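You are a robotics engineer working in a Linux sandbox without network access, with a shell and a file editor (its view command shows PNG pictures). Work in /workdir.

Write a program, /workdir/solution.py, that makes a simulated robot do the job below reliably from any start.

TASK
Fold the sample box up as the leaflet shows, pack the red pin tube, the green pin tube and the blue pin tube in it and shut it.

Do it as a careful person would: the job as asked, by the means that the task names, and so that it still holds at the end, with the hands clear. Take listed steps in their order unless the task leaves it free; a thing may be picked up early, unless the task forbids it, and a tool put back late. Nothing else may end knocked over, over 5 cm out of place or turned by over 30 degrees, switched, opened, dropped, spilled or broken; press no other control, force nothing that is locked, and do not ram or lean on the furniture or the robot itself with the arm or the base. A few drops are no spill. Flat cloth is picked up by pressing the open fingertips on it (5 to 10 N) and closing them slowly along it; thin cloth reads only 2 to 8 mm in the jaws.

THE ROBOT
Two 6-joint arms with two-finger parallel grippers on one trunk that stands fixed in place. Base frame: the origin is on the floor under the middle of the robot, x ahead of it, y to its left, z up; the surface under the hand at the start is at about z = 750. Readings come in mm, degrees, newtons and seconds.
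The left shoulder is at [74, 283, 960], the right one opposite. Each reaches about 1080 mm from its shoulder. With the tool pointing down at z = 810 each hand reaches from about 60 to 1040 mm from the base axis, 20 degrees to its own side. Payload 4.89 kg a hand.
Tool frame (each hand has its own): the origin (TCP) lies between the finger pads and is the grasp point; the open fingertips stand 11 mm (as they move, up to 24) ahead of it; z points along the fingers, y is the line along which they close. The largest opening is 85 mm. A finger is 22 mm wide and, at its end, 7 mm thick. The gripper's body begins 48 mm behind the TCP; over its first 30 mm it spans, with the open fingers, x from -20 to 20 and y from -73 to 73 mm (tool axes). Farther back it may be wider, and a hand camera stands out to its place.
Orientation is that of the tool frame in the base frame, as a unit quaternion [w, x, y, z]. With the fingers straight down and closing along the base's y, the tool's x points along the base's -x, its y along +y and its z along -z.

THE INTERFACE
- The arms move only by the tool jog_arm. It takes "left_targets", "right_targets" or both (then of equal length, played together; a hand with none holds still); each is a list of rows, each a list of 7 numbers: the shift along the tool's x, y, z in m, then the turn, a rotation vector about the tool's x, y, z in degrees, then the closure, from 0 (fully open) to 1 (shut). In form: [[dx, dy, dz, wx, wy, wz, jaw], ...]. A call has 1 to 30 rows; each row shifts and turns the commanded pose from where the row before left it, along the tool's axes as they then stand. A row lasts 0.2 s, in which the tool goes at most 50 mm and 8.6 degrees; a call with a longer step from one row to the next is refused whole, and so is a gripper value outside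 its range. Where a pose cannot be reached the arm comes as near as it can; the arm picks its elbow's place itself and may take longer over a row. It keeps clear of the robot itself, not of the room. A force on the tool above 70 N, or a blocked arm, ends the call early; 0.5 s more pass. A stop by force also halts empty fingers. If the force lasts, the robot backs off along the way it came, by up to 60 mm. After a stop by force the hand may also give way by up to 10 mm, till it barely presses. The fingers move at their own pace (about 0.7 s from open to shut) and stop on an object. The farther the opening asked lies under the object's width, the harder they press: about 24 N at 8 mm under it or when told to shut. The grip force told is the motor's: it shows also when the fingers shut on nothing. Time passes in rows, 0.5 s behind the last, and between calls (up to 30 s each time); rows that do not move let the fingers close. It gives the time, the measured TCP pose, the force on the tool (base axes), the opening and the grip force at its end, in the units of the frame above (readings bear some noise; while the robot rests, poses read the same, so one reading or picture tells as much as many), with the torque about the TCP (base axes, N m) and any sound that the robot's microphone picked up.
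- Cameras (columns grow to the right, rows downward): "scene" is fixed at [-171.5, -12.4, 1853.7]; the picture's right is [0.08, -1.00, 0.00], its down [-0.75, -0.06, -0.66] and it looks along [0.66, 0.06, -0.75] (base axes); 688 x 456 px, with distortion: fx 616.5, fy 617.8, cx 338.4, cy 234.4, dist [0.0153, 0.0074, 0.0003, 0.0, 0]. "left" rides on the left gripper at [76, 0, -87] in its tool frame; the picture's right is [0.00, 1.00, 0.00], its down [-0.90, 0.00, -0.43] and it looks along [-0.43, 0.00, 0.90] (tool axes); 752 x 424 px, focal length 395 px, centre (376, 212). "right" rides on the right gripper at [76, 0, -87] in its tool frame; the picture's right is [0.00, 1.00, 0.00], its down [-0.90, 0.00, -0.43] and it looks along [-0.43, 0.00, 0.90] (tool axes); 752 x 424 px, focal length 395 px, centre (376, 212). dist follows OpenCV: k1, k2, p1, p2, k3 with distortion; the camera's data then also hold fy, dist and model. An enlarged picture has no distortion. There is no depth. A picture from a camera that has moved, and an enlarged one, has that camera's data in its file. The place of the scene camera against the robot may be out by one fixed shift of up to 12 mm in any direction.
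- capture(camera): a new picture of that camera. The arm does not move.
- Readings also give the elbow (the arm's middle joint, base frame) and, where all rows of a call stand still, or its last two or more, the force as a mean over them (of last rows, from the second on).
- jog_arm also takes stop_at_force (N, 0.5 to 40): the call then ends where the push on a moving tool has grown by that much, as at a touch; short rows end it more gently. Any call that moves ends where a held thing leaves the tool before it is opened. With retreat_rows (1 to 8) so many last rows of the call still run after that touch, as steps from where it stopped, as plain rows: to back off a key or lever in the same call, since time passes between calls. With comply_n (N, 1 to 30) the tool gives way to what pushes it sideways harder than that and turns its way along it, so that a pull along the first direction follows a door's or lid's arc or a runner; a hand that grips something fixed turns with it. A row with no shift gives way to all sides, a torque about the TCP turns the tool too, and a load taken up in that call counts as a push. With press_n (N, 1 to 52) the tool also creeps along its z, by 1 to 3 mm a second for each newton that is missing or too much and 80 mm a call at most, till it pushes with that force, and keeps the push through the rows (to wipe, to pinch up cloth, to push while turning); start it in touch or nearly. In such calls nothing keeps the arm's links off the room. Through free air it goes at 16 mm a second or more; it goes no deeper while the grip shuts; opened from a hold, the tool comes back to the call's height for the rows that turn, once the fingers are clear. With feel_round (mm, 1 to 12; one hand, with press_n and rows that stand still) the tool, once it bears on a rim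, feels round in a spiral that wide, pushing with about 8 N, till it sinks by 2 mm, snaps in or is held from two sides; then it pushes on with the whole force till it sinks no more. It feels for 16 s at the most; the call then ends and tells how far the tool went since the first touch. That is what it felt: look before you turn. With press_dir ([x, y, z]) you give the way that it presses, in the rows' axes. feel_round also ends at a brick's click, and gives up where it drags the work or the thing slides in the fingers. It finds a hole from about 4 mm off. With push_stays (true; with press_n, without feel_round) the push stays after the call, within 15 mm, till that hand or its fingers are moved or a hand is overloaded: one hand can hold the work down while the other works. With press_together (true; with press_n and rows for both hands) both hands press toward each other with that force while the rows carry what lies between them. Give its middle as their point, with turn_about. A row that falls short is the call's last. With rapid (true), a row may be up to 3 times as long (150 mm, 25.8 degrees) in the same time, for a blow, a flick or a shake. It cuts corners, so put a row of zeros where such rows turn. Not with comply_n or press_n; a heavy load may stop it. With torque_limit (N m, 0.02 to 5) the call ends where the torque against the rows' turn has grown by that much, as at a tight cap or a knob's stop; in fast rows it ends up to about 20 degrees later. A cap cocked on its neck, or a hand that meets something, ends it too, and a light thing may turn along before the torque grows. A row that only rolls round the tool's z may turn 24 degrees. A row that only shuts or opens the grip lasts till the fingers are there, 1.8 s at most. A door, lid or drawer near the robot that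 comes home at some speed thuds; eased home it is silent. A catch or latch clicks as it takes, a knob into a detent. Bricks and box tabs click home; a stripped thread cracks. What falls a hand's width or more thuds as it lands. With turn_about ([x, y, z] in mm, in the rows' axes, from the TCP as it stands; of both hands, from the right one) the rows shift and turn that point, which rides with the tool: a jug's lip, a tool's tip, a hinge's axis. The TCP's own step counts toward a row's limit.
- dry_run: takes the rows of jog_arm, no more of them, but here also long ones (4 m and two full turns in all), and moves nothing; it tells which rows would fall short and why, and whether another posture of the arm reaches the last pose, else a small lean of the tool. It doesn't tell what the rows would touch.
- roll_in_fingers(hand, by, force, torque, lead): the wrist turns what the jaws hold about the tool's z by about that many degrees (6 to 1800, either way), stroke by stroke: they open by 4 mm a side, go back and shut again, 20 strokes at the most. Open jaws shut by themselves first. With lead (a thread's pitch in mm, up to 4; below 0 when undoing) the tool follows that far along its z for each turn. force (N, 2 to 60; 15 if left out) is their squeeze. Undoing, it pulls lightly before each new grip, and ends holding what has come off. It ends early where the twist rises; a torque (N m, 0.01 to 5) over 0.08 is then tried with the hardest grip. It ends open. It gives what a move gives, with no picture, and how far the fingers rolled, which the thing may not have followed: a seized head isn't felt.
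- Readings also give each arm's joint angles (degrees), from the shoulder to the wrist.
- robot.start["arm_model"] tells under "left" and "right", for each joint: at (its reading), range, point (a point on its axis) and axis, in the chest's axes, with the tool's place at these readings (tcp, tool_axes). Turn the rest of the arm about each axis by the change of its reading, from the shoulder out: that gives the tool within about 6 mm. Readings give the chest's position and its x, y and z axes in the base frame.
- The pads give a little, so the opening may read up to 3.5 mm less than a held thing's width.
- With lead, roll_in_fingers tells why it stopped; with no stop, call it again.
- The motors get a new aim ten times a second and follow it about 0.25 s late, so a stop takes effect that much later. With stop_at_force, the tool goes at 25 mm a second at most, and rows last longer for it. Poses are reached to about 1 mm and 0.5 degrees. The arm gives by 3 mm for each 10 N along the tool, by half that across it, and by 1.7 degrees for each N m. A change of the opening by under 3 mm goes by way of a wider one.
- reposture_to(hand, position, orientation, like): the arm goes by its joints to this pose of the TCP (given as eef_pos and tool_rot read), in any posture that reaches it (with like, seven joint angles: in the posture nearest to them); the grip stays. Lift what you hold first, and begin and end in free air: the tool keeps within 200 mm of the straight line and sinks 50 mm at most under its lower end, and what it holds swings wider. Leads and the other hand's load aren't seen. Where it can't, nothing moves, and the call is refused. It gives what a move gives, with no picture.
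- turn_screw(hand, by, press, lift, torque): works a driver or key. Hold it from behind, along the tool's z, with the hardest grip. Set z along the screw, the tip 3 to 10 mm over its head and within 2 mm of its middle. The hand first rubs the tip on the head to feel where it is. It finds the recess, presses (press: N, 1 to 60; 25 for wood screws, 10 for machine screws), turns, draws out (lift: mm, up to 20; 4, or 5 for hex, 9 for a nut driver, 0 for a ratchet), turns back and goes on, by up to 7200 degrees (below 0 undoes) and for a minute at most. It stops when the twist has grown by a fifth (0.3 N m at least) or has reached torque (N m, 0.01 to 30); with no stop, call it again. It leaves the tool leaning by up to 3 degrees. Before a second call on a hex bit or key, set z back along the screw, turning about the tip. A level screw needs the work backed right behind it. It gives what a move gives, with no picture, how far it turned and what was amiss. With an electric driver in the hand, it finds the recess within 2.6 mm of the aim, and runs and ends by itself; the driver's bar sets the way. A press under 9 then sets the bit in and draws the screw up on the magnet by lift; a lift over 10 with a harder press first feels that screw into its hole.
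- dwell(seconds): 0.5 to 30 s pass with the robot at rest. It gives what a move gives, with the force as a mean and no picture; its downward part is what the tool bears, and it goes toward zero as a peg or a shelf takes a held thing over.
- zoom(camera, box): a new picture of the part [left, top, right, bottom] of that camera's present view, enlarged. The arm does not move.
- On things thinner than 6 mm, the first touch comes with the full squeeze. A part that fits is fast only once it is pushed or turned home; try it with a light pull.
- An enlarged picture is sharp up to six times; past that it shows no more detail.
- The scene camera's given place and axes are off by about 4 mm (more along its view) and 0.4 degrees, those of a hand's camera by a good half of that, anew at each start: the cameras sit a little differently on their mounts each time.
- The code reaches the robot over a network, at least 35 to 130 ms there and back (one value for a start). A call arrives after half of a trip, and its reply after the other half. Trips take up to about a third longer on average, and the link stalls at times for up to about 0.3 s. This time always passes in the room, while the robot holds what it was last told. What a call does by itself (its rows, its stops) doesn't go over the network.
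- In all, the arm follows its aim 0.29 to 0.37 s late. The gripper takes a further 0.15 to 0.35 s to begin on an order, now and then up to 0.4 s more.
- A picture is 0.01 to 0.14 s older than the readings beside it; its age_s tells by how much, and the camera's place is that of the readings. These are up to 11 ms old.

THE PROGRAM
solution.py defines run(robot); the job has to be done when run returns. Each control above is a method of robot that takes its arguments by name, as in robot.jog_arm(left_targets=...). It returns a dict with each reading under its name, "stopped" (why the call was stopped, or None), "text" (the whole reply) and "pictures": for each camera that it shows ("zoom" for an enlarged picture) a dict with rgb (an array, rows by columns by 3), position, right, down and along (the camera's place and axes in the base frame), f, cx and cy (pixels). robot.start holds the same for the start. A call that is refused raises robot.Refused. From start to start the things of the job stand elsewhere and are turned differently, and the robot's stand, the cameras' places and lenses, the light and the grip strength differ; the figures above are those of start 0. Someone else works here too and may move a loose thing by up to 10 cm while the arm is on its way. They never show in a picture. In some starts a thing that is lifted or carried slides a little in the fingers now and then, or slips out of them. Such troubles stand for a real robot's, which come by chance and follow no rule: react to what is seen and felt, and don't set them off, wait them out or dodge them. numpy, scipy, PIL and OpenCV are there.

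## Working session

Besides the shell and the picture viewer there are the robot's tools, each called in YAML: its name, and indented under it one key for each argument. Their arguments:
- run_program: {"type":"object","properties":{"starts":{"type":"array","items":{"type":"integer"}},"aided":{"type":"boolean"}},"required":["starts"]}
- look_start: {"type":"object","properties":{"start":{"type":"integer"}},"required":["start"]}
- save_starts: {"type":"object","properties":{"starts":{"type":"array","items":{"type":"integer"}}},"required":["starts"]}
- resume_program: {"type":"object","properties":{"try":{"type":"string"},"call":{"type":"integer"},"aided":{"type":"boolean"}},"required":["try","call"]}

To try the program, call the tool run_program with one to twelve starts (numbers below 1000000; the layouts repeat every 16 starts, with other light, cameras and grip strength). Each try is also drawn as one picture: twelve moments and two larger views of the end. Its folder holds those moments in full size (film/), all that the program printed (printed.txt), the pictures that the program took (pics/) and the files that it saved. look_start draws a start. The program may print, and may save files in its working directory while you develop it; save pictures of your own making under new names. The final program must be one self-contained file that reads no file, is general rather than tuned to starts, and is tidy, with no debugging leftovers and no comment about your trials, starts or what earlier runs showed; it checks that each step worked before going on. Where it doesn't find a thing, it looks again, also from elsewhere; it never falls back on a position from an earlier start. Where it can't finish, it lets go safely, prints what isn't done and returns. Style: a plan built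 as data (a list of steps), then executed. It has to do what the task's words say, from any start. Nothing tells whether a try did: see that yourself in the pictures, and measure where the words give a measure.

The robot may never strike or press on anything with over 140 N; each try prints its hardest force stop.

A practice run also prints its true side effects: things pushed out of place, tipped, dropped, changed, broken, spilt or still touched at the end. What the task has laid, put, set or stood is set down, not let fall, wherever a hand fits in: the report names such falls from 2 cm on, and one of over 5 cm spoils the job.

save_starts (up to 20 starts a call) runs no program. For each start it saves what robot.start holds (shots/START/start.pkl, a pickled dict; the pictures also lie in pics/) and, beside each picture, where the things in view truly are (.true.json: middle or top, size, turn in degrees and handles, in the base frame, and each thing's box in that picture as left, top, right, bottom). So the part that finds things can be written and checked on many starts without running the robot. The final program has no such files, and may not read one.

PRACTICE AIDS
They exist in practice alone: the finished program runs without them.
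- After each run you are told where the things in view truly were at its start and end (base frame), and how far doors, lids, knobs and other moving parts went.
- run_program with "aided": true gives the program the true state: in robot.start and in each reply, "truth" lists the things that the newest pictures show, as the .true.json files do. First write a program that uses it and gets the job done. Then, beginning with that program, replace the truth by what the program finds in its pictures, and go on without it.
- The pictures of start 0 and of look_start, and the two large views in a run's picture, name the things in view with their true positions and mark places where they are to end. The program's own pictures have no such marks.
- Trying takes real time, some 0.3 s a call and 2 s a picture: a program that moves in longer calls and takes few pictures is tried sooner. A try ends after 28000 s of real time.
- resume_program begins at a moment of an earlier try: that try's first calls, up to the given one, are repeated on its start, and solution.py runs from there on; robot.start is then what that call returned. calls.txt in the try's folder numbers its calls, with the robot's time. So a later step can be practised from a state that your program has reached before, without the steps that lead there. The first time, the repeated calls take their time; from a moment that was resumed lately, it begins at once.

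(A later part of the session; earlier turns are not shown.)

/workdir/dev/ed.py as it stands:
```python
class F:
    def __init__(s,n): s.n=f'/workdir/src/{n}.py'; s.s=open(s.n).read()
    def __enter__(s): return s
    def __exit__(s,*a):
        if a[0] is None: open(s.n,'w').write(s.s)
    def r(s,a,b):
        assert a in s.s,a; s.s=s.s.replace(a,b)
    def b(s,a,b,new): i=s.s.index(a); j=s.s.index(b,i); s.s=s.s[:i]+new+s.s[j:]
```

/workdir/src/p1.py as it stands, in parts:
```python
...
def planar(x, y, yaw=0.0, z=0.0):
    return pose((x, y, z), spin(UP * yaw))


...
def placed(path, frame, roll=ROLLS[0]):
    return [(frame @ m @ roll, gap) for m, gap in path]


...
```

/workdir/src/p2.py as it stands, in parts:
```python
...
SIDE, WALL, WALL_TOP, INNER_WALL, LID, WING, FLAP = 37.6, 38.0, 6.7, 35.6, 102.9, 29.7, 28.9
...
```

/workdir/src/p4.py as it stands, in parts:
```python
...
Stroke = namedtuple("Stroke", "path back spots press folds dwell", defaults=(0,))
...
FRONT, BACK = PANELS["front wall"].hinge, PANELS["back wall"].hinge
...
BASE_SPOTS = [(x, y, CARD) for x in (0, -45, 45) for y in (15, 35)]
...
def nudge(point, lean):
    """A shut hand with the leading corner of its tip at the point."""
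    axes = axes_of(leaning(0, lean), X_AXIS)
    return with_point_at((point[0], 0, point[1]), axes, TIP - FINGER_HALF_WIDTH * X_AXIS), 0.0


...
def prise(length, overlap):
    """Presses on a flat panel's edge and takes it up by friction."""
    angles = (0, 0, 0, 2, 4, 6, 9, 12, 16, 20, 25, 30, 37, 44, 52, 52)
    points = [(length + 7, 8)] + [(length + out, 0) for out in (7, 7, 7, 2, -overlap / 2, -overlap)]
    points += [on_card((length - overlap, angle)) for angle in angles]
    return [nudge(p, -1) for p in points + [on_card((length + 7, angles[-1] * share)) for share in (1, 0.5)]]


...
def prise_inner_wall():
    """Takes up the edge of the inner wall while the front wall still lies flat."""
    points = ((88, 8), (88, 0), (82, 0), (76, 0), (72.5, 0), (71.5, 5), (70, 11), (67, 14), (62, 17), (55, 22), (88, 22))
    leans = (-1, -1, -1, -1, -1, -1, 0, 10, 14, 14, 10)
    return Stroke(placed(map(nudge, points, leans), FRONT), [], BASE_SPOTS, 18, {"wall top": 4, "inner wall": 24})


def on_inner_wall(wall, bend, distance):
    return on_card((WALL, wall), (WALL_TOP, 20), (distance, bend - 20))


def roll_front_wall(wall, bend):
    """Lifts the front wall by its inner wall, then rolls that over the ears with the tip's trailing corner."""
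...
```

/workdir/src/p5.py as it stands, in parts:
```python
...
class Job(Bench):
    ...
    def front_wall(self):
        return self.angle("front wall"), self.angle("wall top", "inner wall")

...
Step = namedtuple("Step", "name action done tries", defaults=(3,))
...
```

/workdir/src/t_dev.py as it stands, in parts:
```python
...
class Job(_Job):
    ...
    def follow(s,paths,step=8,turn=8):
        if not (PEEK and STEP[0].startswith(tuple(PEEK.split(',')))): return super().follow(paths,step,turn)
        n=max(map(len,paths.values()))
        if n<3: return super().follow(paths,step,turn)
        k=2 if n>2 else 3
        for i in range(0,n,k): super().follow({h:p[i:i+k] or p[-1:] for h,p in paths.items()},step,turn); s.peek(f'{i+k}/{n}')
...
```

```bash
cd /workdir/dev; ./f 039_start7; ./f 037_start6 "crease the inner" "pack the red"; ./f 037_start8 "crease the inner" | head -50
```

```text
## 193 prise up the inner wall
 cast 50 right [0 15 4] lean 60 15
 look 209 t566 [689.7 122.8 -45.4] WT2 IW4 err [-0.3 1.8 0.6] 
 cast 50 right [-0 15 4] lean 60 15
 look 225 t609 [691.7 124.1 -45.7] FW4 WT2 IW5 err [-0.3 2.1 0.3] 
 cast 50 right [0 15 4] lean 60 15
 look 241 t652 [692.9 125 -46.1] FW5 WT2 IW5 err [-0.1 2 -0.1] 
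 cast 50 right [-0 15 4] lean 60 15
 look 256 t693 [695 125.9 -46.4] FW6 WT2 IW5 err [0 1.9 0.6] 

## 165 crease the inner wall
 cast 50 right [0 15 4] lean 60 15
 peek 171 1/2 [682 130 -46] [[-10, 2, 32], [0, 0, 0]] [0, 85.4]
 peek 173 2/2 [682 130 -46] [[-8, 2, 32], [-0, 0, -0]] [0, 85.4]
 peek 179 2/16 [683 130 -46] [[-8, 2, 31], [-2, -2, 7]] [0, 0]
 peek 181 4/16 [683 130 -46] [[-7, 2, 30], [-5, -8, 11]] [0, 0]
 peek 183 6/16 [685 131 -46] [[-3, 4, 31], [-10, -10, 2]] [0, 0]
 peek 185 8/16 FW4 [687 133 -46] [[4, 8, 28], [-13, -14, 1]] [0, 0]
 peek 187 10/16 WT14 IW14 [689 134 -47] [[7, 10, 27], [-14, -14, 5]] [0, 0]
 peek 189 12/16 FW6 WT10 IW46 [689 134 -47] [[6, 9, 30], [-2, -1, -1]] [0, 0]
 peek 191 14/16 FW10 WT13 IW52 [689 134 -47] [[7, 10, 28], [-2, -3, 0]] [0, 0]
 peek 193 16/16 FW10 WT15 IW72 [689 134 -47] [[7, 10, 28], [-7, -6, 3]] [0, 0]
 peek 196 1/1 WT4 IW37 [689 134 -47] [[6, 9, 30], [-0, -0, -0]] [0, 0]
 look 203 t512 [685.4 130.8 -46.8] WT3 IW37 err [1.4 -0.2 0.2] 
## 203 roll the front wall over the ears and lock its tabs
 cast 16 right [-0 35 6] lean 100 40
 peek 208 1/2 [684 131 -47] [[-11, 3, 38], [1, 0, -1]] [0, 84.8]
 peek 210 2/2 [685 131 -47] [[-9, 3, 38], [-1, -1, 0]] [0, 84.8]
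 peek 216 5/33 FW12 WT10 IW59 [686 131 -47] [[-7, 2, 38], [-1, -2, -1]] [0, 34.4]
 peek 218 10/33 FW37 WT12 IW67 [686 131 -47] [[-5, 1, 38], [-1, -2, -1]] [0, 38.5]
 peek 220 15/33 FW46 WT15 IW100 [686 131 -47] [[-4, 1, 38], [-4, -5, 8]] [0, 51]
 peek 222 20/33 FW90 WT14 IW110 [686 131 -47] [[-4, -0, 37], [-2, 2, 12]] [0, 27]
 peek 224 25/33 FW91 WT48 IW98 [686 131 -47] [[-2, 1, 35], [-3, 2, 25]] [0, 26.4]
 peek 226 30/33 FW91 WT56 IW93 [686 131 -47] [[-3, 1, 35], [-2, 2, 28]] [0, 28.2]
 peek 228 35/33 FW91 WT59 IW99 [686 131 -47] [[-4, 1, 37], [0, 1, 15]] [0, 33.9]
 ! 231 stopped in row 2 (right hand): the held thing left the tool; the commanded pose is now the measured one [[0.2, 0, -0.5], [-1.1, -0.2,
 peek 232 1/2 FW68 WT40 IW75 [673 119 -47] [[0, 0, -0], [-1, -0, 2]] [0, 34.5]
 peek 234 2/2 FW61 WT42 IW76 [672 120 -47] [[0, 0, -1], [0, -1, 1]] [0, 34.5]
 peek 238 1/2 FW61 WT42 IW84 [672 120 -47] [[0, 3, 29], [0, -0, 0]] [0, 34.5]
 peek 240 2/2 FW61 WT42 IW84 [672 120 -47] [[1, 2, 29], [-0, 0, 1]] [0, 34.5]
 look 257 t632 [656.2 107.2 -45.4] FW50 WT35 IW60 cpu1.3 err [1.2 0.2 -0.4] 
 cast 16 right [-0 35 6] lean 100 40
 peek 262 1/2 FW50 WT35 IW60 [655 107 -45] [[-11, 0, 39], [0, 0, 0]] [0, 84.8]
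 peek 264 2/2 FW50 WT35 IW60 [655 107 -45] [[-10, 0, 40], [0, -0, 0]] [0, 84.8]
 peek 270 5/31 FW56 WT36 IW61 [656 107 -45] [[-7, -1, 38], [-1, -0, 1]] [0, 36.5]
 peek 272 10/31 FW63 WT37 IW63 [656 107 -45] [[-6, 0, 39], [0, -0, 1]] [0, 37]
 peek 274 15/31 FW82 WT39 IW66 [656 107 -45] [[-6, -1, 38], [-0, -1, 0]] [0, 30]
 peek 276 20/31 FW89 WT58 IW106 [656 107 -45] [[-6, -1, 39], [2, 3, 2]] [0, 18.6]
 peek 278 25/31 FW91 WT59 IW120 [656 107 -45] [[-5, -1, 39], [3, 3, 0]] [0, 9.1]
 peek 280 30/31 FW91 WT60 IW120 [657 107 -45] [[-5, -0, 37], [-4, -3, 19]] [0, 9.1]
 peek 282 35/31 FW91 WT60 IW120 [657 107 -45] [[-4, -2, 37], [-4, -2, 18]] [0, 9.1]
 peek 286 1/2 FW91 WT60 IW119 [657 108 -45] [[0, -0, 0], [-2, 0, 3]] [0, 9.1]
 peek 288 2/2 FW91 WT60 IW119 [657 108 -45] [[0, 1, 0], [-1, 0, 3]] [0, 9.1]
 peek 292 1/2 FW90 WT62 IW118 [658 107 -46] [[-10, 0, 46], [3, 1, 2]] [0, 9.1]
 peek 294 2/2 FW90 WT64 IW115 [658 107 -46] [[-9, 2, 43], [2, 1, 1]] [0, 9.1]
 > 295 heard: click, click
 look 305 t724 [659.5 106.7 -45.6] FW89 WT83 IW96 err [0.5 -0.3 0.4] 
## 305 

## 165 crease the inner wall
 cast 50 right [0 15 4] lean 60 15
 peek 171 1/2 [687 137 -47] [[-8, 2, 36], [-0, -1, -0]] [0, 84.9]
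 peek 173 2/2 [687 137 -47] [[-8, 1, 36], [-1, 0, 0]] [0, 84.9]
 peek 179 2/16 [687 137 -47] [[-6, 1, 36], [0, 0, 1]] [0, 0]
 peek 181 4/16 [687 137 -47] [[-6, 2, 35], [-4, -4, 0]] [0, 0]
 peek 183 6/16 [688 138 -47] [[-2, 3, 34], [-10, -9, -0]] [0, 0]
 peek 185 8/16 FW4 WT6 IW5 [690 139 -47] [[2, 6, 32], [-10, -14, 1]] [0, 0]
 peek 187 10/16 WT23 IW17 [691 140 -47] [[5, 8, 31], [-10, -10, 6]] [0, 0]
 peek 189 12/16 WT27 IW37 [691 140 -47] [[5, 8, 33], [-9, -9, 13]] [0, 0]
 peek 191 14/16 WT20 IW64 [691 140 -47] [[4, 8, 32], [-4, -6, 14]] [0, 0]
 peek 193 16/16 WT17 IW85 [691 140 -47] [[5, 7, 32], [-1, -1, 13]] [0, 0]
 peek 196 1/1 WT8 IW45 [691 140 -47] [[3, 8, 33], [0, 1, -0]] [0, 0]
 look 204 t511 [689.4 136.8 -47.3] WT8 IW45 err [0.4 -1.2 -0.3] 
## 204 roll the front wall over the ears and lock its tabs
 cast 22 right [-45 35 6] lean 40 40
 peek 209 1/2 WT8 [689 138 -47] [[-6, 2, 40], [-0, -0, 0]] [0, 85.3]
 peek 211 2/2 WT8 [689 138 -47] [[-6, 2, 40], [0, -0, -1]] [0, 85.3]
 peek 217 5/33 FW10 WT17 IW64 [689 138 -47] [[-4, 1, 39], [-1, -2, -1]] [0, 34]
 peek 219 10/33 WT10 IW45 [689 138 -47] [[-5, 1, 38], [1, 0, 0]] [0, 36]
 peek 221 15/33 WT10 IW45 [689 138 -47] [[-4, 1, 39], [1, -0, 1]] [0, 34]
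 peek 223 20/33 WT10 IW45 [689 138 -47] [[-4, 0, 39], [0, -0, -0]] [0, 24.4]
 peek 225 25/33 WT10 IW45 [689 138 -47] [[-4, 1, 39], [-1, -0, -1]] [0, 0]
 peek 227 30/33 WT10 IW45 [689 138 -47] [[-3, 2, 39], [-1, -0, -0]] [0, 0]
 peek 229 35/33 WT10 IW45 [690 138 -47] [[-5, 2, 38], [-0, -1, 0]] [0, 0]
 peek 233 1/2 WT10 IW45 [689 138 -47] [[0, 1, -0], [0, 1, -0]] [0, 0]
 peek 235 2/2 WT10 IW45 [689 138 -47] [[0, -1, 0], [-0, -0, -1]] [0, 0]
 peek 240 1/2 WT10 IW45 [684 141 -49] [[-1, -1, 23], [0, -0, 0]] [0, 0]
 peek 242 2/2 WT10 IW45 [684 141 -49] [[-1, -2, 23], [-1, -0, -0]] [0, 0]
 look 259 t616 [684 140.5 -48.6] WT10 IW45 err [1 -1.5 0.4] 
 cast 16 right [-0 35 6] lean 80 40
 peek 264 1/2 [683 142 -49] [[-9, 1, 37], [0, 1, 0]] [0, 85.2]
 peek 266 2/2 [683 142 -49] [[-9, 1, 36], [-0, 0, -0]] [0, 85.2]
 peek 271 5/33 WT10 IW45 [684 142 -49] [[-6, 1, 36], [1, 1, 2]] [0, 33.5]
 peek 273 10/33 WT10 IW45 [684 142 -49] [[-6, 1, 35], [1, -1, 0]] [0, 35.5]
 peek 275 15/33 WT10 IW45 [684 142 -49] [[-6, -1, 35], [-0, -0, -0]] [0, 34]
 peek 277 20/33 WT10 IW45 [684 142 -49] [[-5, -0, 35], [-0, 1, -1]] [0, 23.6]
 peek 279 25/33 WT10 IW45 [684 142 -49] [[-5, 0, 35], [-2, 0, 0]] [0, 0]
 peek 281 30/33 WT10 IW45 [684 142 -49] [[-4, 1, 36], [-0, 0, 1]] [0, 0]
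 peek 283 35/33 WT10 IW45 [684 142 -49] [[-4, 0, 35], [-1, 0, -0]] [0, 0]
 peek 287 1/2 WT10 IW45 [684 142 -49] [[-0, 1, -0], [-0, 1, -1]] [0, 0]
 peek 289 2/2 WT10 IW45 [684 142 -49] [[-0, 0, -0], [1, 1, -0]] [0, 0]
 peek 293 1/2 WT10 IW45 [679 144 -50] [[-3, 1, 22], [-1, -2, -0]] [0, 0]
 peek 295 2/2 WT10 IW45 [679 144 -50] [[-4, -0, 22], [0, -0, 0]] [0, 0]
 look 312 t716 [679.9 143.4 -49.7] WT10 IW45 err [0.9 -1.6 0.3] 
 cast 16 right [-0 35 6] lean 80 40
 peek 317 1/2 [679 145 -50] [[-9, 0, 40], [1, -0, -0]] [0, 85.2]
 peek 319 2/2 [679 145 -50] [[-9, 2, 40], [0, -1, 0]] [0, 85.2]
 peek 324 5/33 WT12 IW58 [680 145 -50] [[-7, 0, 39], [-1, -1, 0]] [0, 34.2]
```

```bash
cd /workdir; ls runs/039_start7 runs/037_start6; sed -n 193,210p runs/039_start7/calls.txt | cut -c1-300; grep -n "def pry" -A22 dev/e9.py | head -60
```

```text
runs/037_start6:
calls.txt
data.pkl
film
film.png
log.txt
pics
printed.txt
solution.py

runs/039_start7:
calls.txt
data.pkl
film
film.png
log.txt
pics
printed.txt
solution.py
193 523.6 s dwell
194 526.9 s jog_arm
195 532.2 s jog_arm
196 534.7 s jog_arm
197 536.8 s jog_arm
198 539.6 s jog_arm
199 539.7 s capture
200 544.1 s jog_arm
201 546.0 s jog_arm
202 550.1 s jog_arm
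203 554.6 s jog_arm
204 556.1 s jog_arm
205 561.2 s jog_arm
206 564.0 s jog_arm
207 566.0 s jog_arm
208 566.0 s capture
209 566.1 s capture
210 569.9 s jog_arm
```

```bash
cd /workdir; grep -n "def crease_inner" -A14 runs/037_start6/solution.py; grep -n "def prise" -A8 runs/037_start6/solution.py; dev/f 038_start2 | head -40
```

```text
692:def prise(length):
693-    """Presses on a flat panel's edge and takes it up by friction."""
694-    overlap, top = 8.5, 52
695-    points = [(length + 7, 8)] + [(length + out, 0) for out in (7, 7, 2, -overlap / 2, -overlap)]
696-    points += [on_card((length - overlap, angle)) for angle in (*np.linspace(0, top, 9), top)]
697-    return [nudge(p, -1) for p in points + [on_card((length + 7, angle)) for angle in (top, top / 2)]]
698-
699-
700-def sweep(length, first, top, lean=10):
## 78 fold up the second side
 cast 42 left [-40 0 4] lean -180 15
 peek 89 2/36 [694 104 -1] [[-0, 0, -1], [-6, -5, 29]] [0.2, 0]
 peek 91 4/36 [694 104 -1] [[1, -1, 0], [-4, -5, 28]] [0.2, 0]
 peek 93 6/36 [691 105 -1] [[23, 0, 1], [-12, -4, 30]] [0.2, 0]
 peek 95 8/36 [691 105 -1] [[22, -1, 0], [-12, -3, 30]] [0.2, 0]
 peek 97 10/36 [691 105 -1] [[20, -1, 2], [-12, -2, 30]] [0.2, 0]
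 peek 99 12/36 [691 105 -1] [[15, 0, 4], [-13, -3, 29]] [0.2, 0]
 peek 101 14/36 [691 105 -1] [[14, 2, 6], [-12, -3, 29]] [0.2, 0]
 peek 103 16/36 [691 105 -1] [[11, 2, 7], [-11, -3, 29]] [0.2, 0]
 peek 105 18/36 [691 105 -1] [[0, 0, -0], [-10, -2, 29]] [0.2, 0]
 peek 107 20/36 [691 105 -1] [[-0, -0, -1], [-9, -3, 29]] [0.2, 0]
 peek 109 22/36 [692 105 -1] [[5, 1, 0], [-9, -2, 29]] [0.2, 0]
 peek 111 24/36 [692 105 -1] [[3, 1, -2], [-9, -1, 29]] [0.2, 0]
 peek 113 26/36 [692 105 -1] [[3, 1, -2], [-9, -2, 29]] [0.2, 0]
 peek 115 28/36 [692 105 -1] [[3, 1, -2], [-9, -2, 29]] [0.2, 0]
 peek 117 30/36 [692 105 -1] [[4, 0, -1], [-8, -1, 29]] [0.2, 0]
 peek 119 32/36 [692 105 -1] [[3, -1, 0], [-8, -1, 29]] [0.2, 0]
 peek 121 34/36 [692 105 -1] [[3, 0, 2], [-9, -1, 28]] [0.2, 0]
 peek 123 36/36 [692 105 -1] [[8, 2, 5], [-9, -2, 29]] [0.2, 0]
 peek 126 2/13 [692 105 -1] [[1, -1, 2], [-8, -1, 29]] [0.2, 0]
 peek 128 4/13 [692 105 -1] [[1, 1, 0], [-7, -2, 29]] [0.2, 0]
 peek 130 6/13 [692 105 -1] [[0, -0, 0], [-7, -2, 29]] [0.2, 0]
 peek 132 8/13 [692 105 -1] [[-1, -1, -1], [-7, -1, 29]] [0.2, 0]
 peek 134 10/13 [692 105 -1] [[-1, 0, 0], [-6, -2, 30]] [0.2, 0]
 peek 136 12/13 [692 105 -1] [[1, 0, 0], [-7, -0, 29]] [0.2, 0]
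 peek 138 14/13 [692 105 -1] [[0, -0, 0], [-6, -1, 30]] [0.2, 0]
 look 147 t299 [692.3 105.6 -0.7] err [0.3 1.6 0.3] 
```

```bash
cd /workdir; grep -n -i "def [a-z_]*inner[a-z_]*(" -A10 runs/037_start6/solution.py | head -40; grep -n "crease the inner" -A2 runs/037_start6/solution.py; cat dev/show.py
```

```text
743:def curl_inner_wall(now):
744-    """Takes up the edge of the inner wall and creases it while the front wall still lies flat."""
745-    rise = [((88, 8), -1), ((88, 0), -1), ((82, 0), -1), ((76, 0), -1), ((73, 0), -1), ((72, 5), -1),
746-            ((70.5, 11), 0), ((67, 14), 10), ((62, 17), 14)]
747-    path = [nudge(*p) for p in rise] + placed(sweep(37.5, 55, 108)[2:], planar(41, 0))
748-    if now > 18:
749-        path = placed(sweep(37.5, 14, 108), planar(43, 0))
750-    return Stroke(placed(path, FRONT), placed([nudge((85, 30), 10)], FRONT), BASE_SPOTS, 18,
751-                  {"wall top": 8, "inner wall": 38}, 1)
752-
753-
754:def on_inner_wall(wall, bend, distance):
755-    return on_card((WALL, wall), (WALL_TOP, 20), (distance, bend - 20))
756-
757-
758-def roll_front_wall(wall, bend):
759-    """The leading finger lifts the wall by its inner wall and rolls that over the ears, in between the jaws."""
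760-    stages = np.linspace((wall, np.clip(bend, 62, 120), 26), (80, np.clip(bend, 77, 120), 31), 12)
761-    points = [on_inner_wall(*stage) for stage in stages]
762-    path = [astride(p, 25, np.interp(p[1], (25, 50), (14, 36)), 6) for p in [points[0] + (25, -6)] + points]
763-    path += [astride(on_inner_wall(85, angle, 25), lean, 52 - angle / 5)
764-             for angle, lean in zip(range(80, 141, 10), (25, 23, 20, 16, 12, 8, 4)) if angle > stages[-1, 1]]
1403:        Step("crease the inner wall", lambda n: job.perform(curl_inner_wall(job.angle("wall top", "inner wall"))),
1404-             folded(33, "wall top", "inner wall"), 4),
1405-        Step("roll the front wall over the ears and lock its tabs", job.lock_front_wall,
--
1440:PEEK='crease the inner,roll,raise the lid,shut'
1441-STOP=None
1442-RESUME=None
import sys,glob,cv2,numpy as np,os
d=sorted(glob.glob('/workdir/runs/*'))[-1]
args=sys.argv[1:]
if args and args[0].isdigit() and len(args[0])==3: d=glob.glob(f'/workdir/runs/{args.pop(0)}_*')[0]
print(d)
pat=args[0] if args else 'zoom'
fs=sorted(glob.glob(f'{d}/pics/*{pat}.png'))
if len(args)>1: fs=eval('np.array(fs)['+args[1]+']').tolist()
if fs:
    n=len(fs); c=1 if n==1 else 2 if n<=4 else 3 if n<=9 else 4; w={1:752,2:600,3:480,4:400}[c]
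    ims=[]
    for f in fs:
        i=cv2.imread(f); i=cv2.resize((255*(i/255.)**0.75).astype(np.uint8),(w,int(w*.62)),interpolation=cv2.INTER_AREA); cv2.putText(i,os.path.basename(f)[:-4],(5,15),0,.5,(0,255,255),1); ims.append(i)
    while len(ims)%c: ims.append(ims[0]*0)
    cv2.imwrite('/workdir/dev/v.png',np.vstack([np.hstack(ims[i:i+c]) for i in range(0,len(ims),c)]))
```

```bash
cd /workdir/dev; cat > /tmp/e.py <<'EOF'
import sys; sys.path.insert(0,'/workdir/dev')
from ed import F
with F('p4') as f:
    f.b('def prise_inner_wall():','def on_inner_wall','''def prise_inner_wall(attempt):
    """Takes up the edge of the inner wall while the front wall still lies flat."""
    deep = 71 - min(attempt, 2)
    path = [nudge((88, 8), -1)] + [nudge((x, 0), -1) for x in (88, 88, 88, 82, 76, deep, deep, deep)]
    for z in np.arange(0, 22.1, 1.5):
        path.append(nudge((np.interp(z, (0, 9, 13, 16, 22), (deep, deep - 2, 66, 62, 55)), z), np.clip(2 * z - 18, -1, 14)))
    back = [nudge((88, 22), 10)]
    return Stroke(placed(path, FRONT), placed(back, FRONT), BASE_SPOTS, 18, {"wall top": 4, "inner wall": 24})


''')
with F('p5') as f:
    f.r('prise_inner_wall())','prise_inner_wall(n))')
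EOF
python3 /tmp/e.py
./mk true "resume=037_start7:crease the inner" "as=prise up the inner wall" stop=pack
```

```text
037_start7 call 192 prise up the inner wall
```

resume_program:
  try: "037_start7"
  call: 192
  aided: true

```text
start 7: the program ran to its end; ended at 714 s after 71 calls; force stops 0; side effects: none; picture: runs/040_start7/film.png
truly, at the start (base frame, mm): sample box middle [779.0, 189.0, 751.0], turned -141.0 degrees; red pin tube middle [476.0, 39.0, 760.0], turned -165.0 degrees; sample box inside top [780.0, 188.0, 753.0], turned -141.0 degrees; green pin tube middle [583.0, -50.0, 760.0], turned 16.0 degrees; blue pin tube middle [650.0, -162.0, 760.0], turned -142.0 degrees; sample box inner wall middle [704.0, 283.0, 751.0], turned to 0.0 degrees (shut 90.0, open 0.0); sample box wall top middle [718.0, 266.0, 751.0], turned to -0.0 degrees (shut 90.0, open 0.0); sample box front wall middle [732.0, 249.0, 751.0], turned to -0.0 degrees (shut 90.0, open 0.0); sample box left front ear middle [821.0, 321.0, 751.0], turned to 0.0 degrees (shut 90.0, open 0.0); sample box right front ear middle [641.0, 177.0, 751.0], turned to 0.0 degrees (shut 90.0, open 0.0); sample box left side middle [870.0, 262.0, 751.0], turned to 0.0 degrees (shut 90.0, open 0.0); sample box right side middle [689.0, 117.0, 751.0], turned to 0.0 degrees (shut 90.0, open 0.0); sample box back wall middle [827.0, 130.0, 751.0], turned to -0.0 degrees (shut 90.0, open 0.0); sample box left back ear middle [916.0, 203.0, 751.0], turned to 0.0 degrees (shut 90.0, open 0.0); sample box right back ear middle [736.0, 59.0, 751.0], turned to 0.0 degrees (shut 90.0, open 0.0); sample box right lid wing middle [790.0, 7.0, 751.0], turned to 0.0 degrees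 (shut 90.0, open 0.0)
truly, at the end (base frame, mm): sample box middle [697.0, 125.0, 751.0], turned -47.0 degrees; red pin tube middle [481.0, -12.0, 760.0], turned 136.0 degrees; sample box inside top [698.0, 126.0, 753.0], turned -47.0 degrees; green pin tube middle [504.0, -104.0, 760.0], turned -44.0 degrees; blue pin tube middle [650.0, -162.0, 760.0], turned -142.0 degrees; sample box left side middle [628.0, 198.0, 770.0], turned to 79.0 degrees (shut 90.0, open 0.0); sample box left front ear middle [604.0, 143.0, 775.0], turned to 85.2 degrees (shut 90.0, open 0.0); sample box left back ear middle [681.0, 218.0, 774.0], turned to 92.7 degrees (shut 90.0, open 0.0)
truly, parts that move: sample box inner wall turns from 90 (shut) to 0 (open) degrees: 0 at the start, 0 to 25.2 on the way, 10.3 at the end; sample box wall top turns from 90 (shut) to 0 (open) degrees: -0 at the start, -0 to 12.2 on the way, 0.7 at the end; sample box front wall turns from 90 (shut) to 0 (open) degrees: -0 at the start, -0.1 to 13.2 on the way, 0.1 at the end; sample box left front ear turns from 90 (shut) to 0 (open) degrees: 0 at the start, 0 to 85.4 on the way, 85.2 at the end; sample box right front ear turns from 90 (shut) to 0 (open) degrees: 0 at the start, 0 to 84 on the way, 83.8 at the end; sample box left side turns from 90 (shut) to 0 (open) degrees: 0 at the start, 0 to 79 on the way, 79 at the end; sample box right side turns from 90 (shut) to 0 (open) degrees: 0 at the start, 0 to 79.6 on the way, 79.6 at the end; sample box back wall turns from 90 (shut) to 0 (open) degrees: -0 at the start, -0 to 0.3 on the way, 0.1 at the end
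```

```bash
cd /workdir/dev; ./f 040_start7
```

```text
## 193 prise up the inner wall
 cast 50 right [0 15 4] lean 60 15
 look 210 t569 [689.8 122.9 -45.4] IW10 err [-0.2 1.9 0.6] 
 cast 50 right [-0 15 4] lean 60 15
 look 228 t616 [692.3 123.9 -45.8] IW10 err [0.3 0.9 0.2] 
 cast 50 right [-0 15 4] lean 60 15
 look 245 t662 [694.4 125 -46.3] IW10 err [0.4 1 -0.3] 
 cast 50 right [-0 15 4] lean 60 15
 look 261 t706 [696.6 126.2 -46.8] IW10 err [-0.4 1.2 0.2] 
```

```bash
cd /workdir/dev; cat > /tmp/e.py <<'EOF'
import sys; sys.path.insert(0,'/workdir/dev')
from ed import F
with F('p4') as f:
    f.b('def prise_inner_wall(attempt):','def on_inner_wall','')
    f.r('def roll_front_wall(wall, bend):','def roll_front_wall(wall, bend, attempt):')
    f.r('''    if wall > 10:
        path = [nudge(on_inner_wall(wall, firm, 25) + (30, 0), 30)]
''','''    if wall + bend < 18:
        bent = WALL + WALL_TOP / 2
        path = placed(prise(INNER_WALL + WALL_TOP / 2, 9 + min(attempt, 2)), planar(bent, 0)) + path
    elif wall > 10:
        path = [nudge(on_inner_wall(wall, firm, 25) + (30, 0), 30)]
''')
with F('p5') as f:
    f.b('        Step("prise up the inner wall"','        Step("roll the front','')
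    f.r('roll_front_wall(*job.front_wall())','roll_front_wall(*job.front_wall(), n)')
EOF
python3 /tmp/e.py
./mk true "resume=037_start7:crease the inner" "as=roll the front wall over the ears" stop=pack
```

```text
037_start7 call 192 roll the front wall over the ears
```

resume_program:
  try: "037_start7"
  call: 192
  aided: true

```text
start 7: the program ran to its end; ended at 813 s after 103 calls; force stops 0; side effects: none; picture: runs/041_start7/film.png
truly, at the start (base frame, mm): sample box middle [779.0, 189.0, 751.0], turned -141.0 degrees; red pin tube middle [476.0, 39.0, 760.0], turned -165.0 degrees; sample box inside top [780.0, 188.0, 753.0], turned -141.0 degrees; green pin tube middle [583.0, -50.0, 760.0], turned 16.0 degrees; blue pin tube middle [650.0, -162.0, 760.0], turned -142.0 degrees; sample box inner wall middle [704.0, 283.0, 751.0], turned to 0.0 degrees (shut 90.0, open 0.0); sample box wall top middle [718.0, 266.0, 751.0], turned to -0.0 degrees (shut 90.0, open 0.0); sample box front wall middle [732.0, 249.0, 751.0], turned to -0.0 degrees (shut 90.0, open 0.0); sample box left front ear middle [821.0, 321.0, 751.0], turned to 0.0 degrees (shut 90.0, open 0.0); sample box right front ear middle [641.0, 177.0, 751.0], turned to 0.0 degrees (shut 90.0, open 0.0); sample box left side middle [870.0, 262.0, 751.0], turned to 0.0 degrees (shut 90.0, open 0.0); sample box right side middle [689.0, 117.0, 751.0], turned to 0.0 degrees (shut 90.0, open 0.0); sample box back wall middle [827.0, 130.0, 751.0], turned to -0.0 degrees (shut 90.0, open 0.0); sample box left back ear middle [916.0, 203.0, 751.0], turned to 0.0 degrees (shut 90.0, open 0.0); sample box right back ear middle [736.0, 59.0, 751.0], turned to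 0.0 degrees (shut 90.0, open 0.0); sample box right lid wing middle [790.0, 7.0, 751.0], turned to 0.0 degrees (shut 90.0, open 0.0)
truly, at the end (base frame, mm): sample box middle [726.0, 156.0, 752.0], turned -43.0 degrees; red pin tube middle [481.0, -12.0, 760.0], turned 136.0 degrees; sample box inside top [727.0, 158.0, 753.0], turned -43.0 degrees; green pin tube middle [504.0, -104.0, 760.0], turned -44.0 degrees; blue pin tube middle [650.0, -162.0, 760.0], turned -142.0 degrees; sample box wall top middle [689.0, 117.0, 790.0], turned to 90.4 degrees (shut 90.0, open 0.0); sample box left back ear middle [706.0, 245.0, 770.0], turned to 92.6 degrees (shut 90.0, open 0.0); sample box front wall middle [687.0, 114.0, 771.0], turned to 89.2 degrees (shut 90.0, open 0.0); sample box inner wall middle [692.0, 120.0, 771.0], turned to 88.6 degrees (shut 90.0, open 0.0); sample box left side middle [655.0, 221.0, 771.0], turned to 90.6 degrees (shut 90.0, open 0.0); sample box left lid wing middle [748.0, 337.0, 752.0], turned to 0.0 degrees (shut 90.0, open 0.0); sample box right side middle [797.0, 91.0, 771.0], turned to 88.9 degrees (shut 90.0, open 0.0); sample box back wall middle [777.0, 212.0, 752.0], turned to 0.1 degrees (shut 90.0, open 0.0); sample box right back ear middle [817.0, 145.0, 771.0], turned to 90.3 degrees (shut 90.0, open 0.0); sample box lid middle [824.0, 264.0, 752.0], turned to -0.2 degrees (shut 90.0, open 0.0); sample box lid flap middle [869.0, 313.0, 752.0], turned to -0.0 degrees (shut 90.0, open 0.0)
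truly, parts that move: sample box inner wall turns from 90 (shut) to 0 (open) degrees: 0 at the start, -0.2 to 93.3 on the way, 88.6 at the end; sample box wall top turns from 90 (shut) to 0 (open) degrees: -0 at the start, -0 to 135.8 on the way, 90.4 at the end; sample box front wall turns from 90 (shut) to 0 (open) degrees: -0 at the start, -0 to 93.7 on the way, 89.2 at the end; sample box left front ear turns from 90 (shut) to 0 (open) degrees: 0 at the start, 0 to 150 on the way, 89.5 at the end; sample box right front ear turns from 90 (shut) to 0 (open) degrees: 0 at the start, 0 to 150.1 on the way, 89.5 at the end; sample box left side turns from 90 (shut) to 0 (open) degrees: 0 at the start, 0 to 92.1 on the way, 90.6 at the end; sample box right side turns from 90 (shut) to 0 (open) degrees: 0 at the start, 0 to 92.1 on the way, 88.9 at the end; sample box back wall turns from 90 (shut) to 0 (open) degrees: -0 at the start, -0 to 0.4 on the way, 0.1 at the end
```

```bash
cd /workdir/dev; ./f 041_start7
```

```text
## 193 roll the front wall over the ears
 cast 22 right [-0 35 6] lean 80 40
 look 212 t581 [690.8 123.5 -45 ] FW54 WT76 IW9 err [-0.2 1.5 0 ] 
## 212 lock the front wall's tabs
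 cast 22 right [-45 35 6] lean 40 40
 look 243 t667 [721.7 156.9 -42.3] FW52 WT76 IW9 cpu1.4 err [0.7 1.9 0.7] 
 cast 16 right [-0 35 6] lean 80 40
 look 275 t750 [723 156.3 -42.4] FW54 WT76 IW33 err [0 1.3 0.6] 
 cast 16 right [0 35 6] lean 100 40
 > 282 heard: click, click
 look 295 t813 [726.1 158 -42.3] FW89 WT90 IW89 err [0.1 2 0.7] 
```

View /workdir/runs/041_start7/film.png

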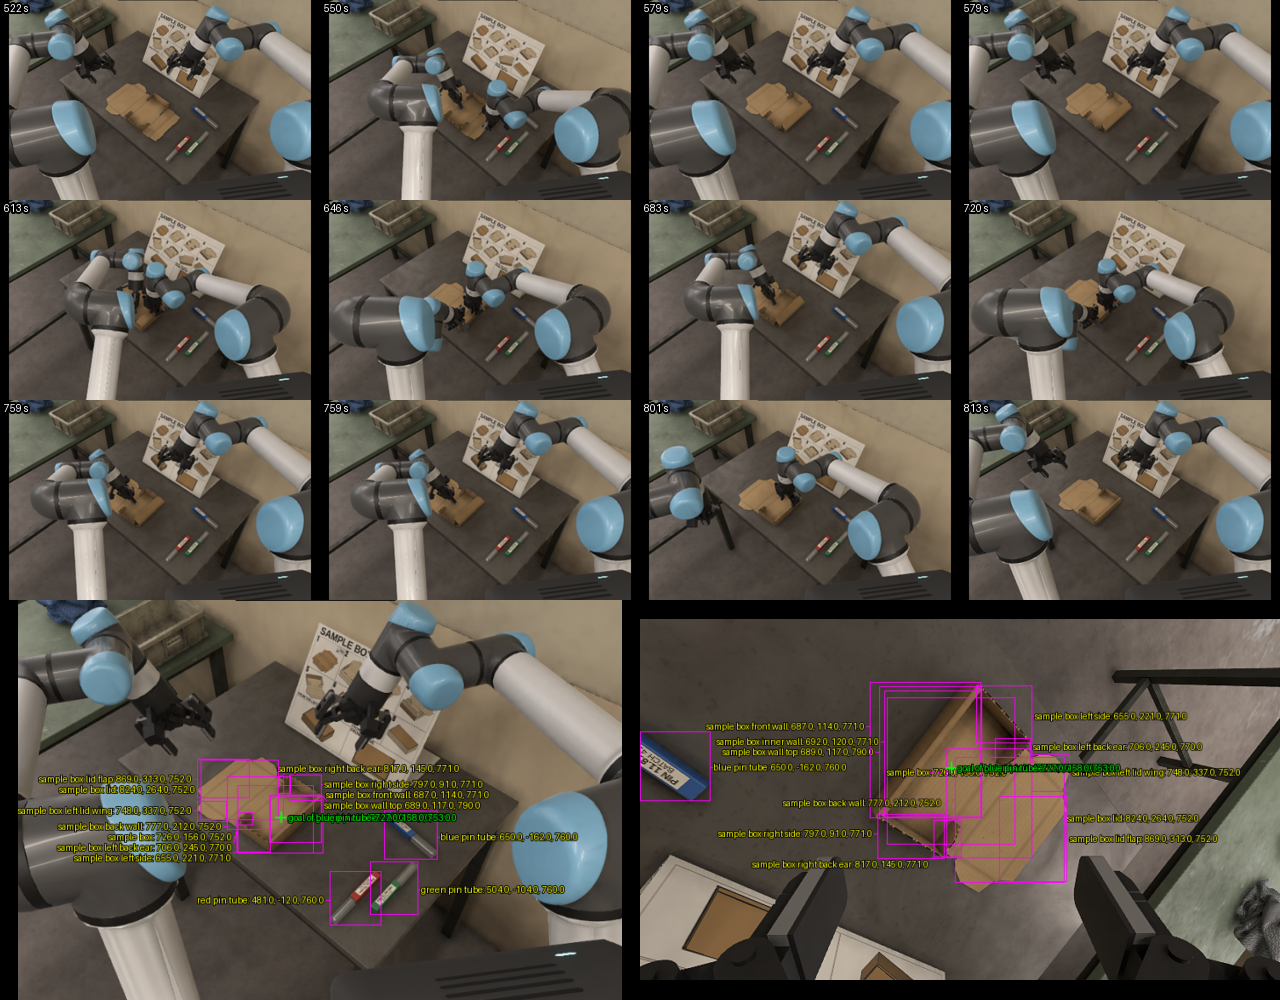

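```bash
cd /workdir/dev; ./mk true "resume=041_start7:lock" stop=pack peek=lock; sed -i 's/        if n<3: return super().follow(paths,step,turn)/        if n<3: super().follow(paths,step,turn); return s.peek()/' ../src/t_dev.py; cat > x1.py <<'EOF'

_bp=build_plan
def build_plan(job): return [s._replace(tries=1) for s in _bp(job)]
EOF
./mk true "resume=041_start7:lock" stop=pack peek=lock extra=x1.py
```

```text
041_start7 call 212 lock the front wall's tabs
041_start7 call 212 lock the front wall's tabs
```

resume_program:
  try: "041_start7"
  call: 212
  aided: true

```text
start 7: the program ran to its end; ended at 686 s after 63 calls; force stops 0; side effects: none; picture: runs/042_start7/film.png
truly, at the start (base frame, mm): sample box middle [779.0, 189.0, 751.0], turned -141.0 degrees; red pin tube middle [476.0, 39.0, 760.0], turned -165.0 degrees; sample box inside top [780.0, 188.0, 753.0], turned -141.0 degrees; green pin tube middle [583.0, -50.0, 760.0], turned 16.0 degrees; blue pin tube middle [650.0, -162.0, 760.0], turned -142.0 degrees; sample box inner wall middle [704.0, 283.0, 751.0], turned to 0.0 degrees (shut 90.0, open 0.0); sample box wall top middle [718.0, 266.0, 751.0], turned to -0.0 degrees (shut 90.0, open 0.0); sample box front wall middle [732.0, 249.0, 751.0], turned to -0.0 degrees (shut 90.0, open 0.0); sample box left front ear middle [821.0, 321.0, 751.0], turned to 0.0 degrees (shut 90.0, open 0.0); sample box right front ear middle [641.0, 177.0, 751.0], turned to 0.0 degrees (shut 90.0, open 0.0); sample box left side middle [870.0, 262.0, 751.0], turned to 0.0 degrees (shut 90.0, open 0.0); sample box right side middle [689.0, 117.0, 751.0], turned to 0.0 degrees (shut 90.0, open 0.0); sample box back wall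 middle [827.0, 130.0, 751.0], turned to -0.0 degrees (shut 90.0, open 0.0); sample box left back ear middle [916.0, 203.0, 751.0], turned to 0.0 degrees (shut 90.0, open 0.0); sample box right back ear middle [736.0, 59.0, 751.0], turned to 0.0 degrees (shut 90.0, open 0.0); sample box right lid wing middle [790.0, 7.0, 751.0], turned to 0.0 degrees (shut 90.0, open 0.0)
truly, at the end (base frame, mm): sample box middle [726.0, 154.0, 751.0], turned -46.0 degrees; red pin tube middle [481.0, -12.0, 760.0], turned 136.0 degrees; sample box inside top [728.0, 155.0, 753.0], turned -46.0 degrees; green pin tube middle [504.0, -104.0, 760.0], turned -44.0 degrees; blue pin tube middle [650.0, -162.0, 760.0], turned -142.0 degrees; sample box left side middle [658.0, 225.0, 770.0], turned to 81.5 degrees (shut 90.0, open 0.0); sample box left front ear middle [635.0, 171.0, 774.0], turned to 88.0 degrees (shut 90.0, open 0.0); sample box left back ear middle [710.0, 246.0, 773.0], turned to 92.5 degrees (shut 90.0, open 0.0)
truly, parts that move: sample box inner wall turns from 90 (shut) to 0 (open) degrees: 0 at the start, -15.3 to 26.9 on the way, 2 at the end; sample box wall top turns from 90 (shut) to 0 (open) degrees: -0 at the start, -0 to 141.4 on the way, 84.6 at the end; sample box front wall turns from 90 (shut) to 0 (open) degrees: -0 at the start, -0 to 93.7 on the way, 24.3 at the end; sample box left front ear turns from 90 (shut) to 0 (open) degrees: 0 at the start, 0 to 150 on the way, 88 at the end; sample box right front ear turns from 90 (shut) to 0 (open) degrees: 0 at the start, 0 to 150.1 on the way, 88.1 at the end; sample box left side turns from 90 (shut) to 0 (open) degrees: 0 at the start, 0 to 89 on the way, 81.5 at the end; sample box right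 side turns from 90 (shut) to 0 (open) degrees: 0 at the start, 0 to 90.1 on the way, 83.2 at the end; sample box back wall turns from 90 (shut) to 0 (open) degrees: -0 at the start, -0.4 to 0.4 on the way, 0 at the end
```

```bash
cd /workdir/dev; ./l 042_start7 | sed -E 's/ ?[RL]BE-?[0-9]+//g'; python3 show.py zoom 1:17:1
```

```text
## 213 lock the front wall's tabs
 cast 22 right [-45 35 6] lean 40 40
 peek 219 FW54 WT76 IW9 RS69 LS68 LFE88 [691 122 -45] [[-7.0, 2.0, 39.0], [0.0, -0.0, 0.0]] [0.0, 85.2]
 peek 224 2/28 FW54 WT76 IW9 RFE88 LS68 LFE88 [691 121 -45] [[-6.0, 1.0, 39.0], [-0.0, 0.0, -1.0]] [0.0, 36.0]
 peek 226 4/28 FW54 WT76 IW9 RFE88 LS68 LFE88 [691 121 -45] [[-5.0, 2.0, 38.0], [-1.0, 0.0, -1.0]] [0.0, 36.0]
 peek 228 6/28 FW56 WT77 IW9 RFE88 LS68 LFE88 [691 121 -45] [[-6.0, 1.0, 39.0], [-0.0, 0.0, 1.0]] [0.0, 36.0]
 peek 230 8/28 FW59 WT78 IW9 RFE88 LS68 LFE88 [691 121 -45] [[-4.0, 1.0, 40.0], [1.0, 1.0, 1.0]] [0.0, 36.0]
 peek 232 10/28 FW63 WT78 IW9 RFE89 LS68 LFE90 [691 121 -45] [[-5.0, 1.0, 39.0], [-0.0, -1.0, 0.0]] [0.0, 36.0]
 peek 234 12/28 FW68 WT78 IW9 RFE96 LS69 LFE97 [691 121 -45] [[-5.0, 2.0, 39.0], [-0.0, -2.0, 1.0]] [0.0, 36.0]
 peek 236 14/28 FW71 WT73 IW9 RS73 RFE91 LS72 LFE92 [691 121 -45] [[-3.0, 1.0, 39.0], [-3.0, -1.0, 2.0]] [0.0, 42.9]
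 peek 238 16/28 FW74 WT71 IW14 RS74 RFE97 LS73 LFE98 [691 121 -45] [[-5.0, 1.0, 38.0], [0.0, -1.0, 9.0]] [0.0, 42.3]
 peek 240 18/28 FW78 WT64 IW27 RS75 RFE102 LS74 LFE103 [691 121 -45] [[-5.0, 1.0, 39.0], [7.0, 5.0, 14.0]] [0.0, 41.9]
 peek 242 20/28 FW48 WT122 IW-15 RS86 RFE93 LS86 LFE94 [692 121 -45] [[-3.0, 2.0, 37.0], [-14.0, -15.0, 28.0]] [0.0, 26.4]
 peek 244 22/28 FW39 WT130 IW-15 RS89 RFE92 LS88 LFE94 [692 122 -45] [[-2.0, 3.0, 36.0], [-18.0, -20.0, 36.0]] [0.0, 23.6]
 peek 246 24/28 FW39 WT130 IW-15 RS89 RFE91 LS88 LFE93 [692 122 -45] [[-0.0, 4.0, 36.0], [-18.0, -19.0, 36.0]] [0.0, 23.6]
 peek 248 26/28 FW37 WT130 IW-15 RS90 RFE90 LS89 LFE92 [692 122 -45] [[0.0, 4.0, 36.0], [-17.0, -19.0, 34.0]] [0.0, 23.0]
 peek 250 28/28 FW37 WT130 IW-14 RS90 RFE90 LS89 LFE92 [693 122 -45] [[1.0, 4.0, 35.0], [-18.0, -19.0, 34.0]] [0.0, 23.0]
 peek 256 WT134 IW-7 RS86 RFE88 LS85 LFE88 [707 137 -45] [[-3.0, 1.0, 21.0], [1.0, -1.0, 14.0]] [0.0, 11.0]
 look 273 t678 [726.3 155.1 -46.2] FW24 WT85 IW2 RS83 RFE88 LS82 LFE88 cpu1.2 err [0.3 1.1 -0.2] 
/workdir/runs/042_start7
```

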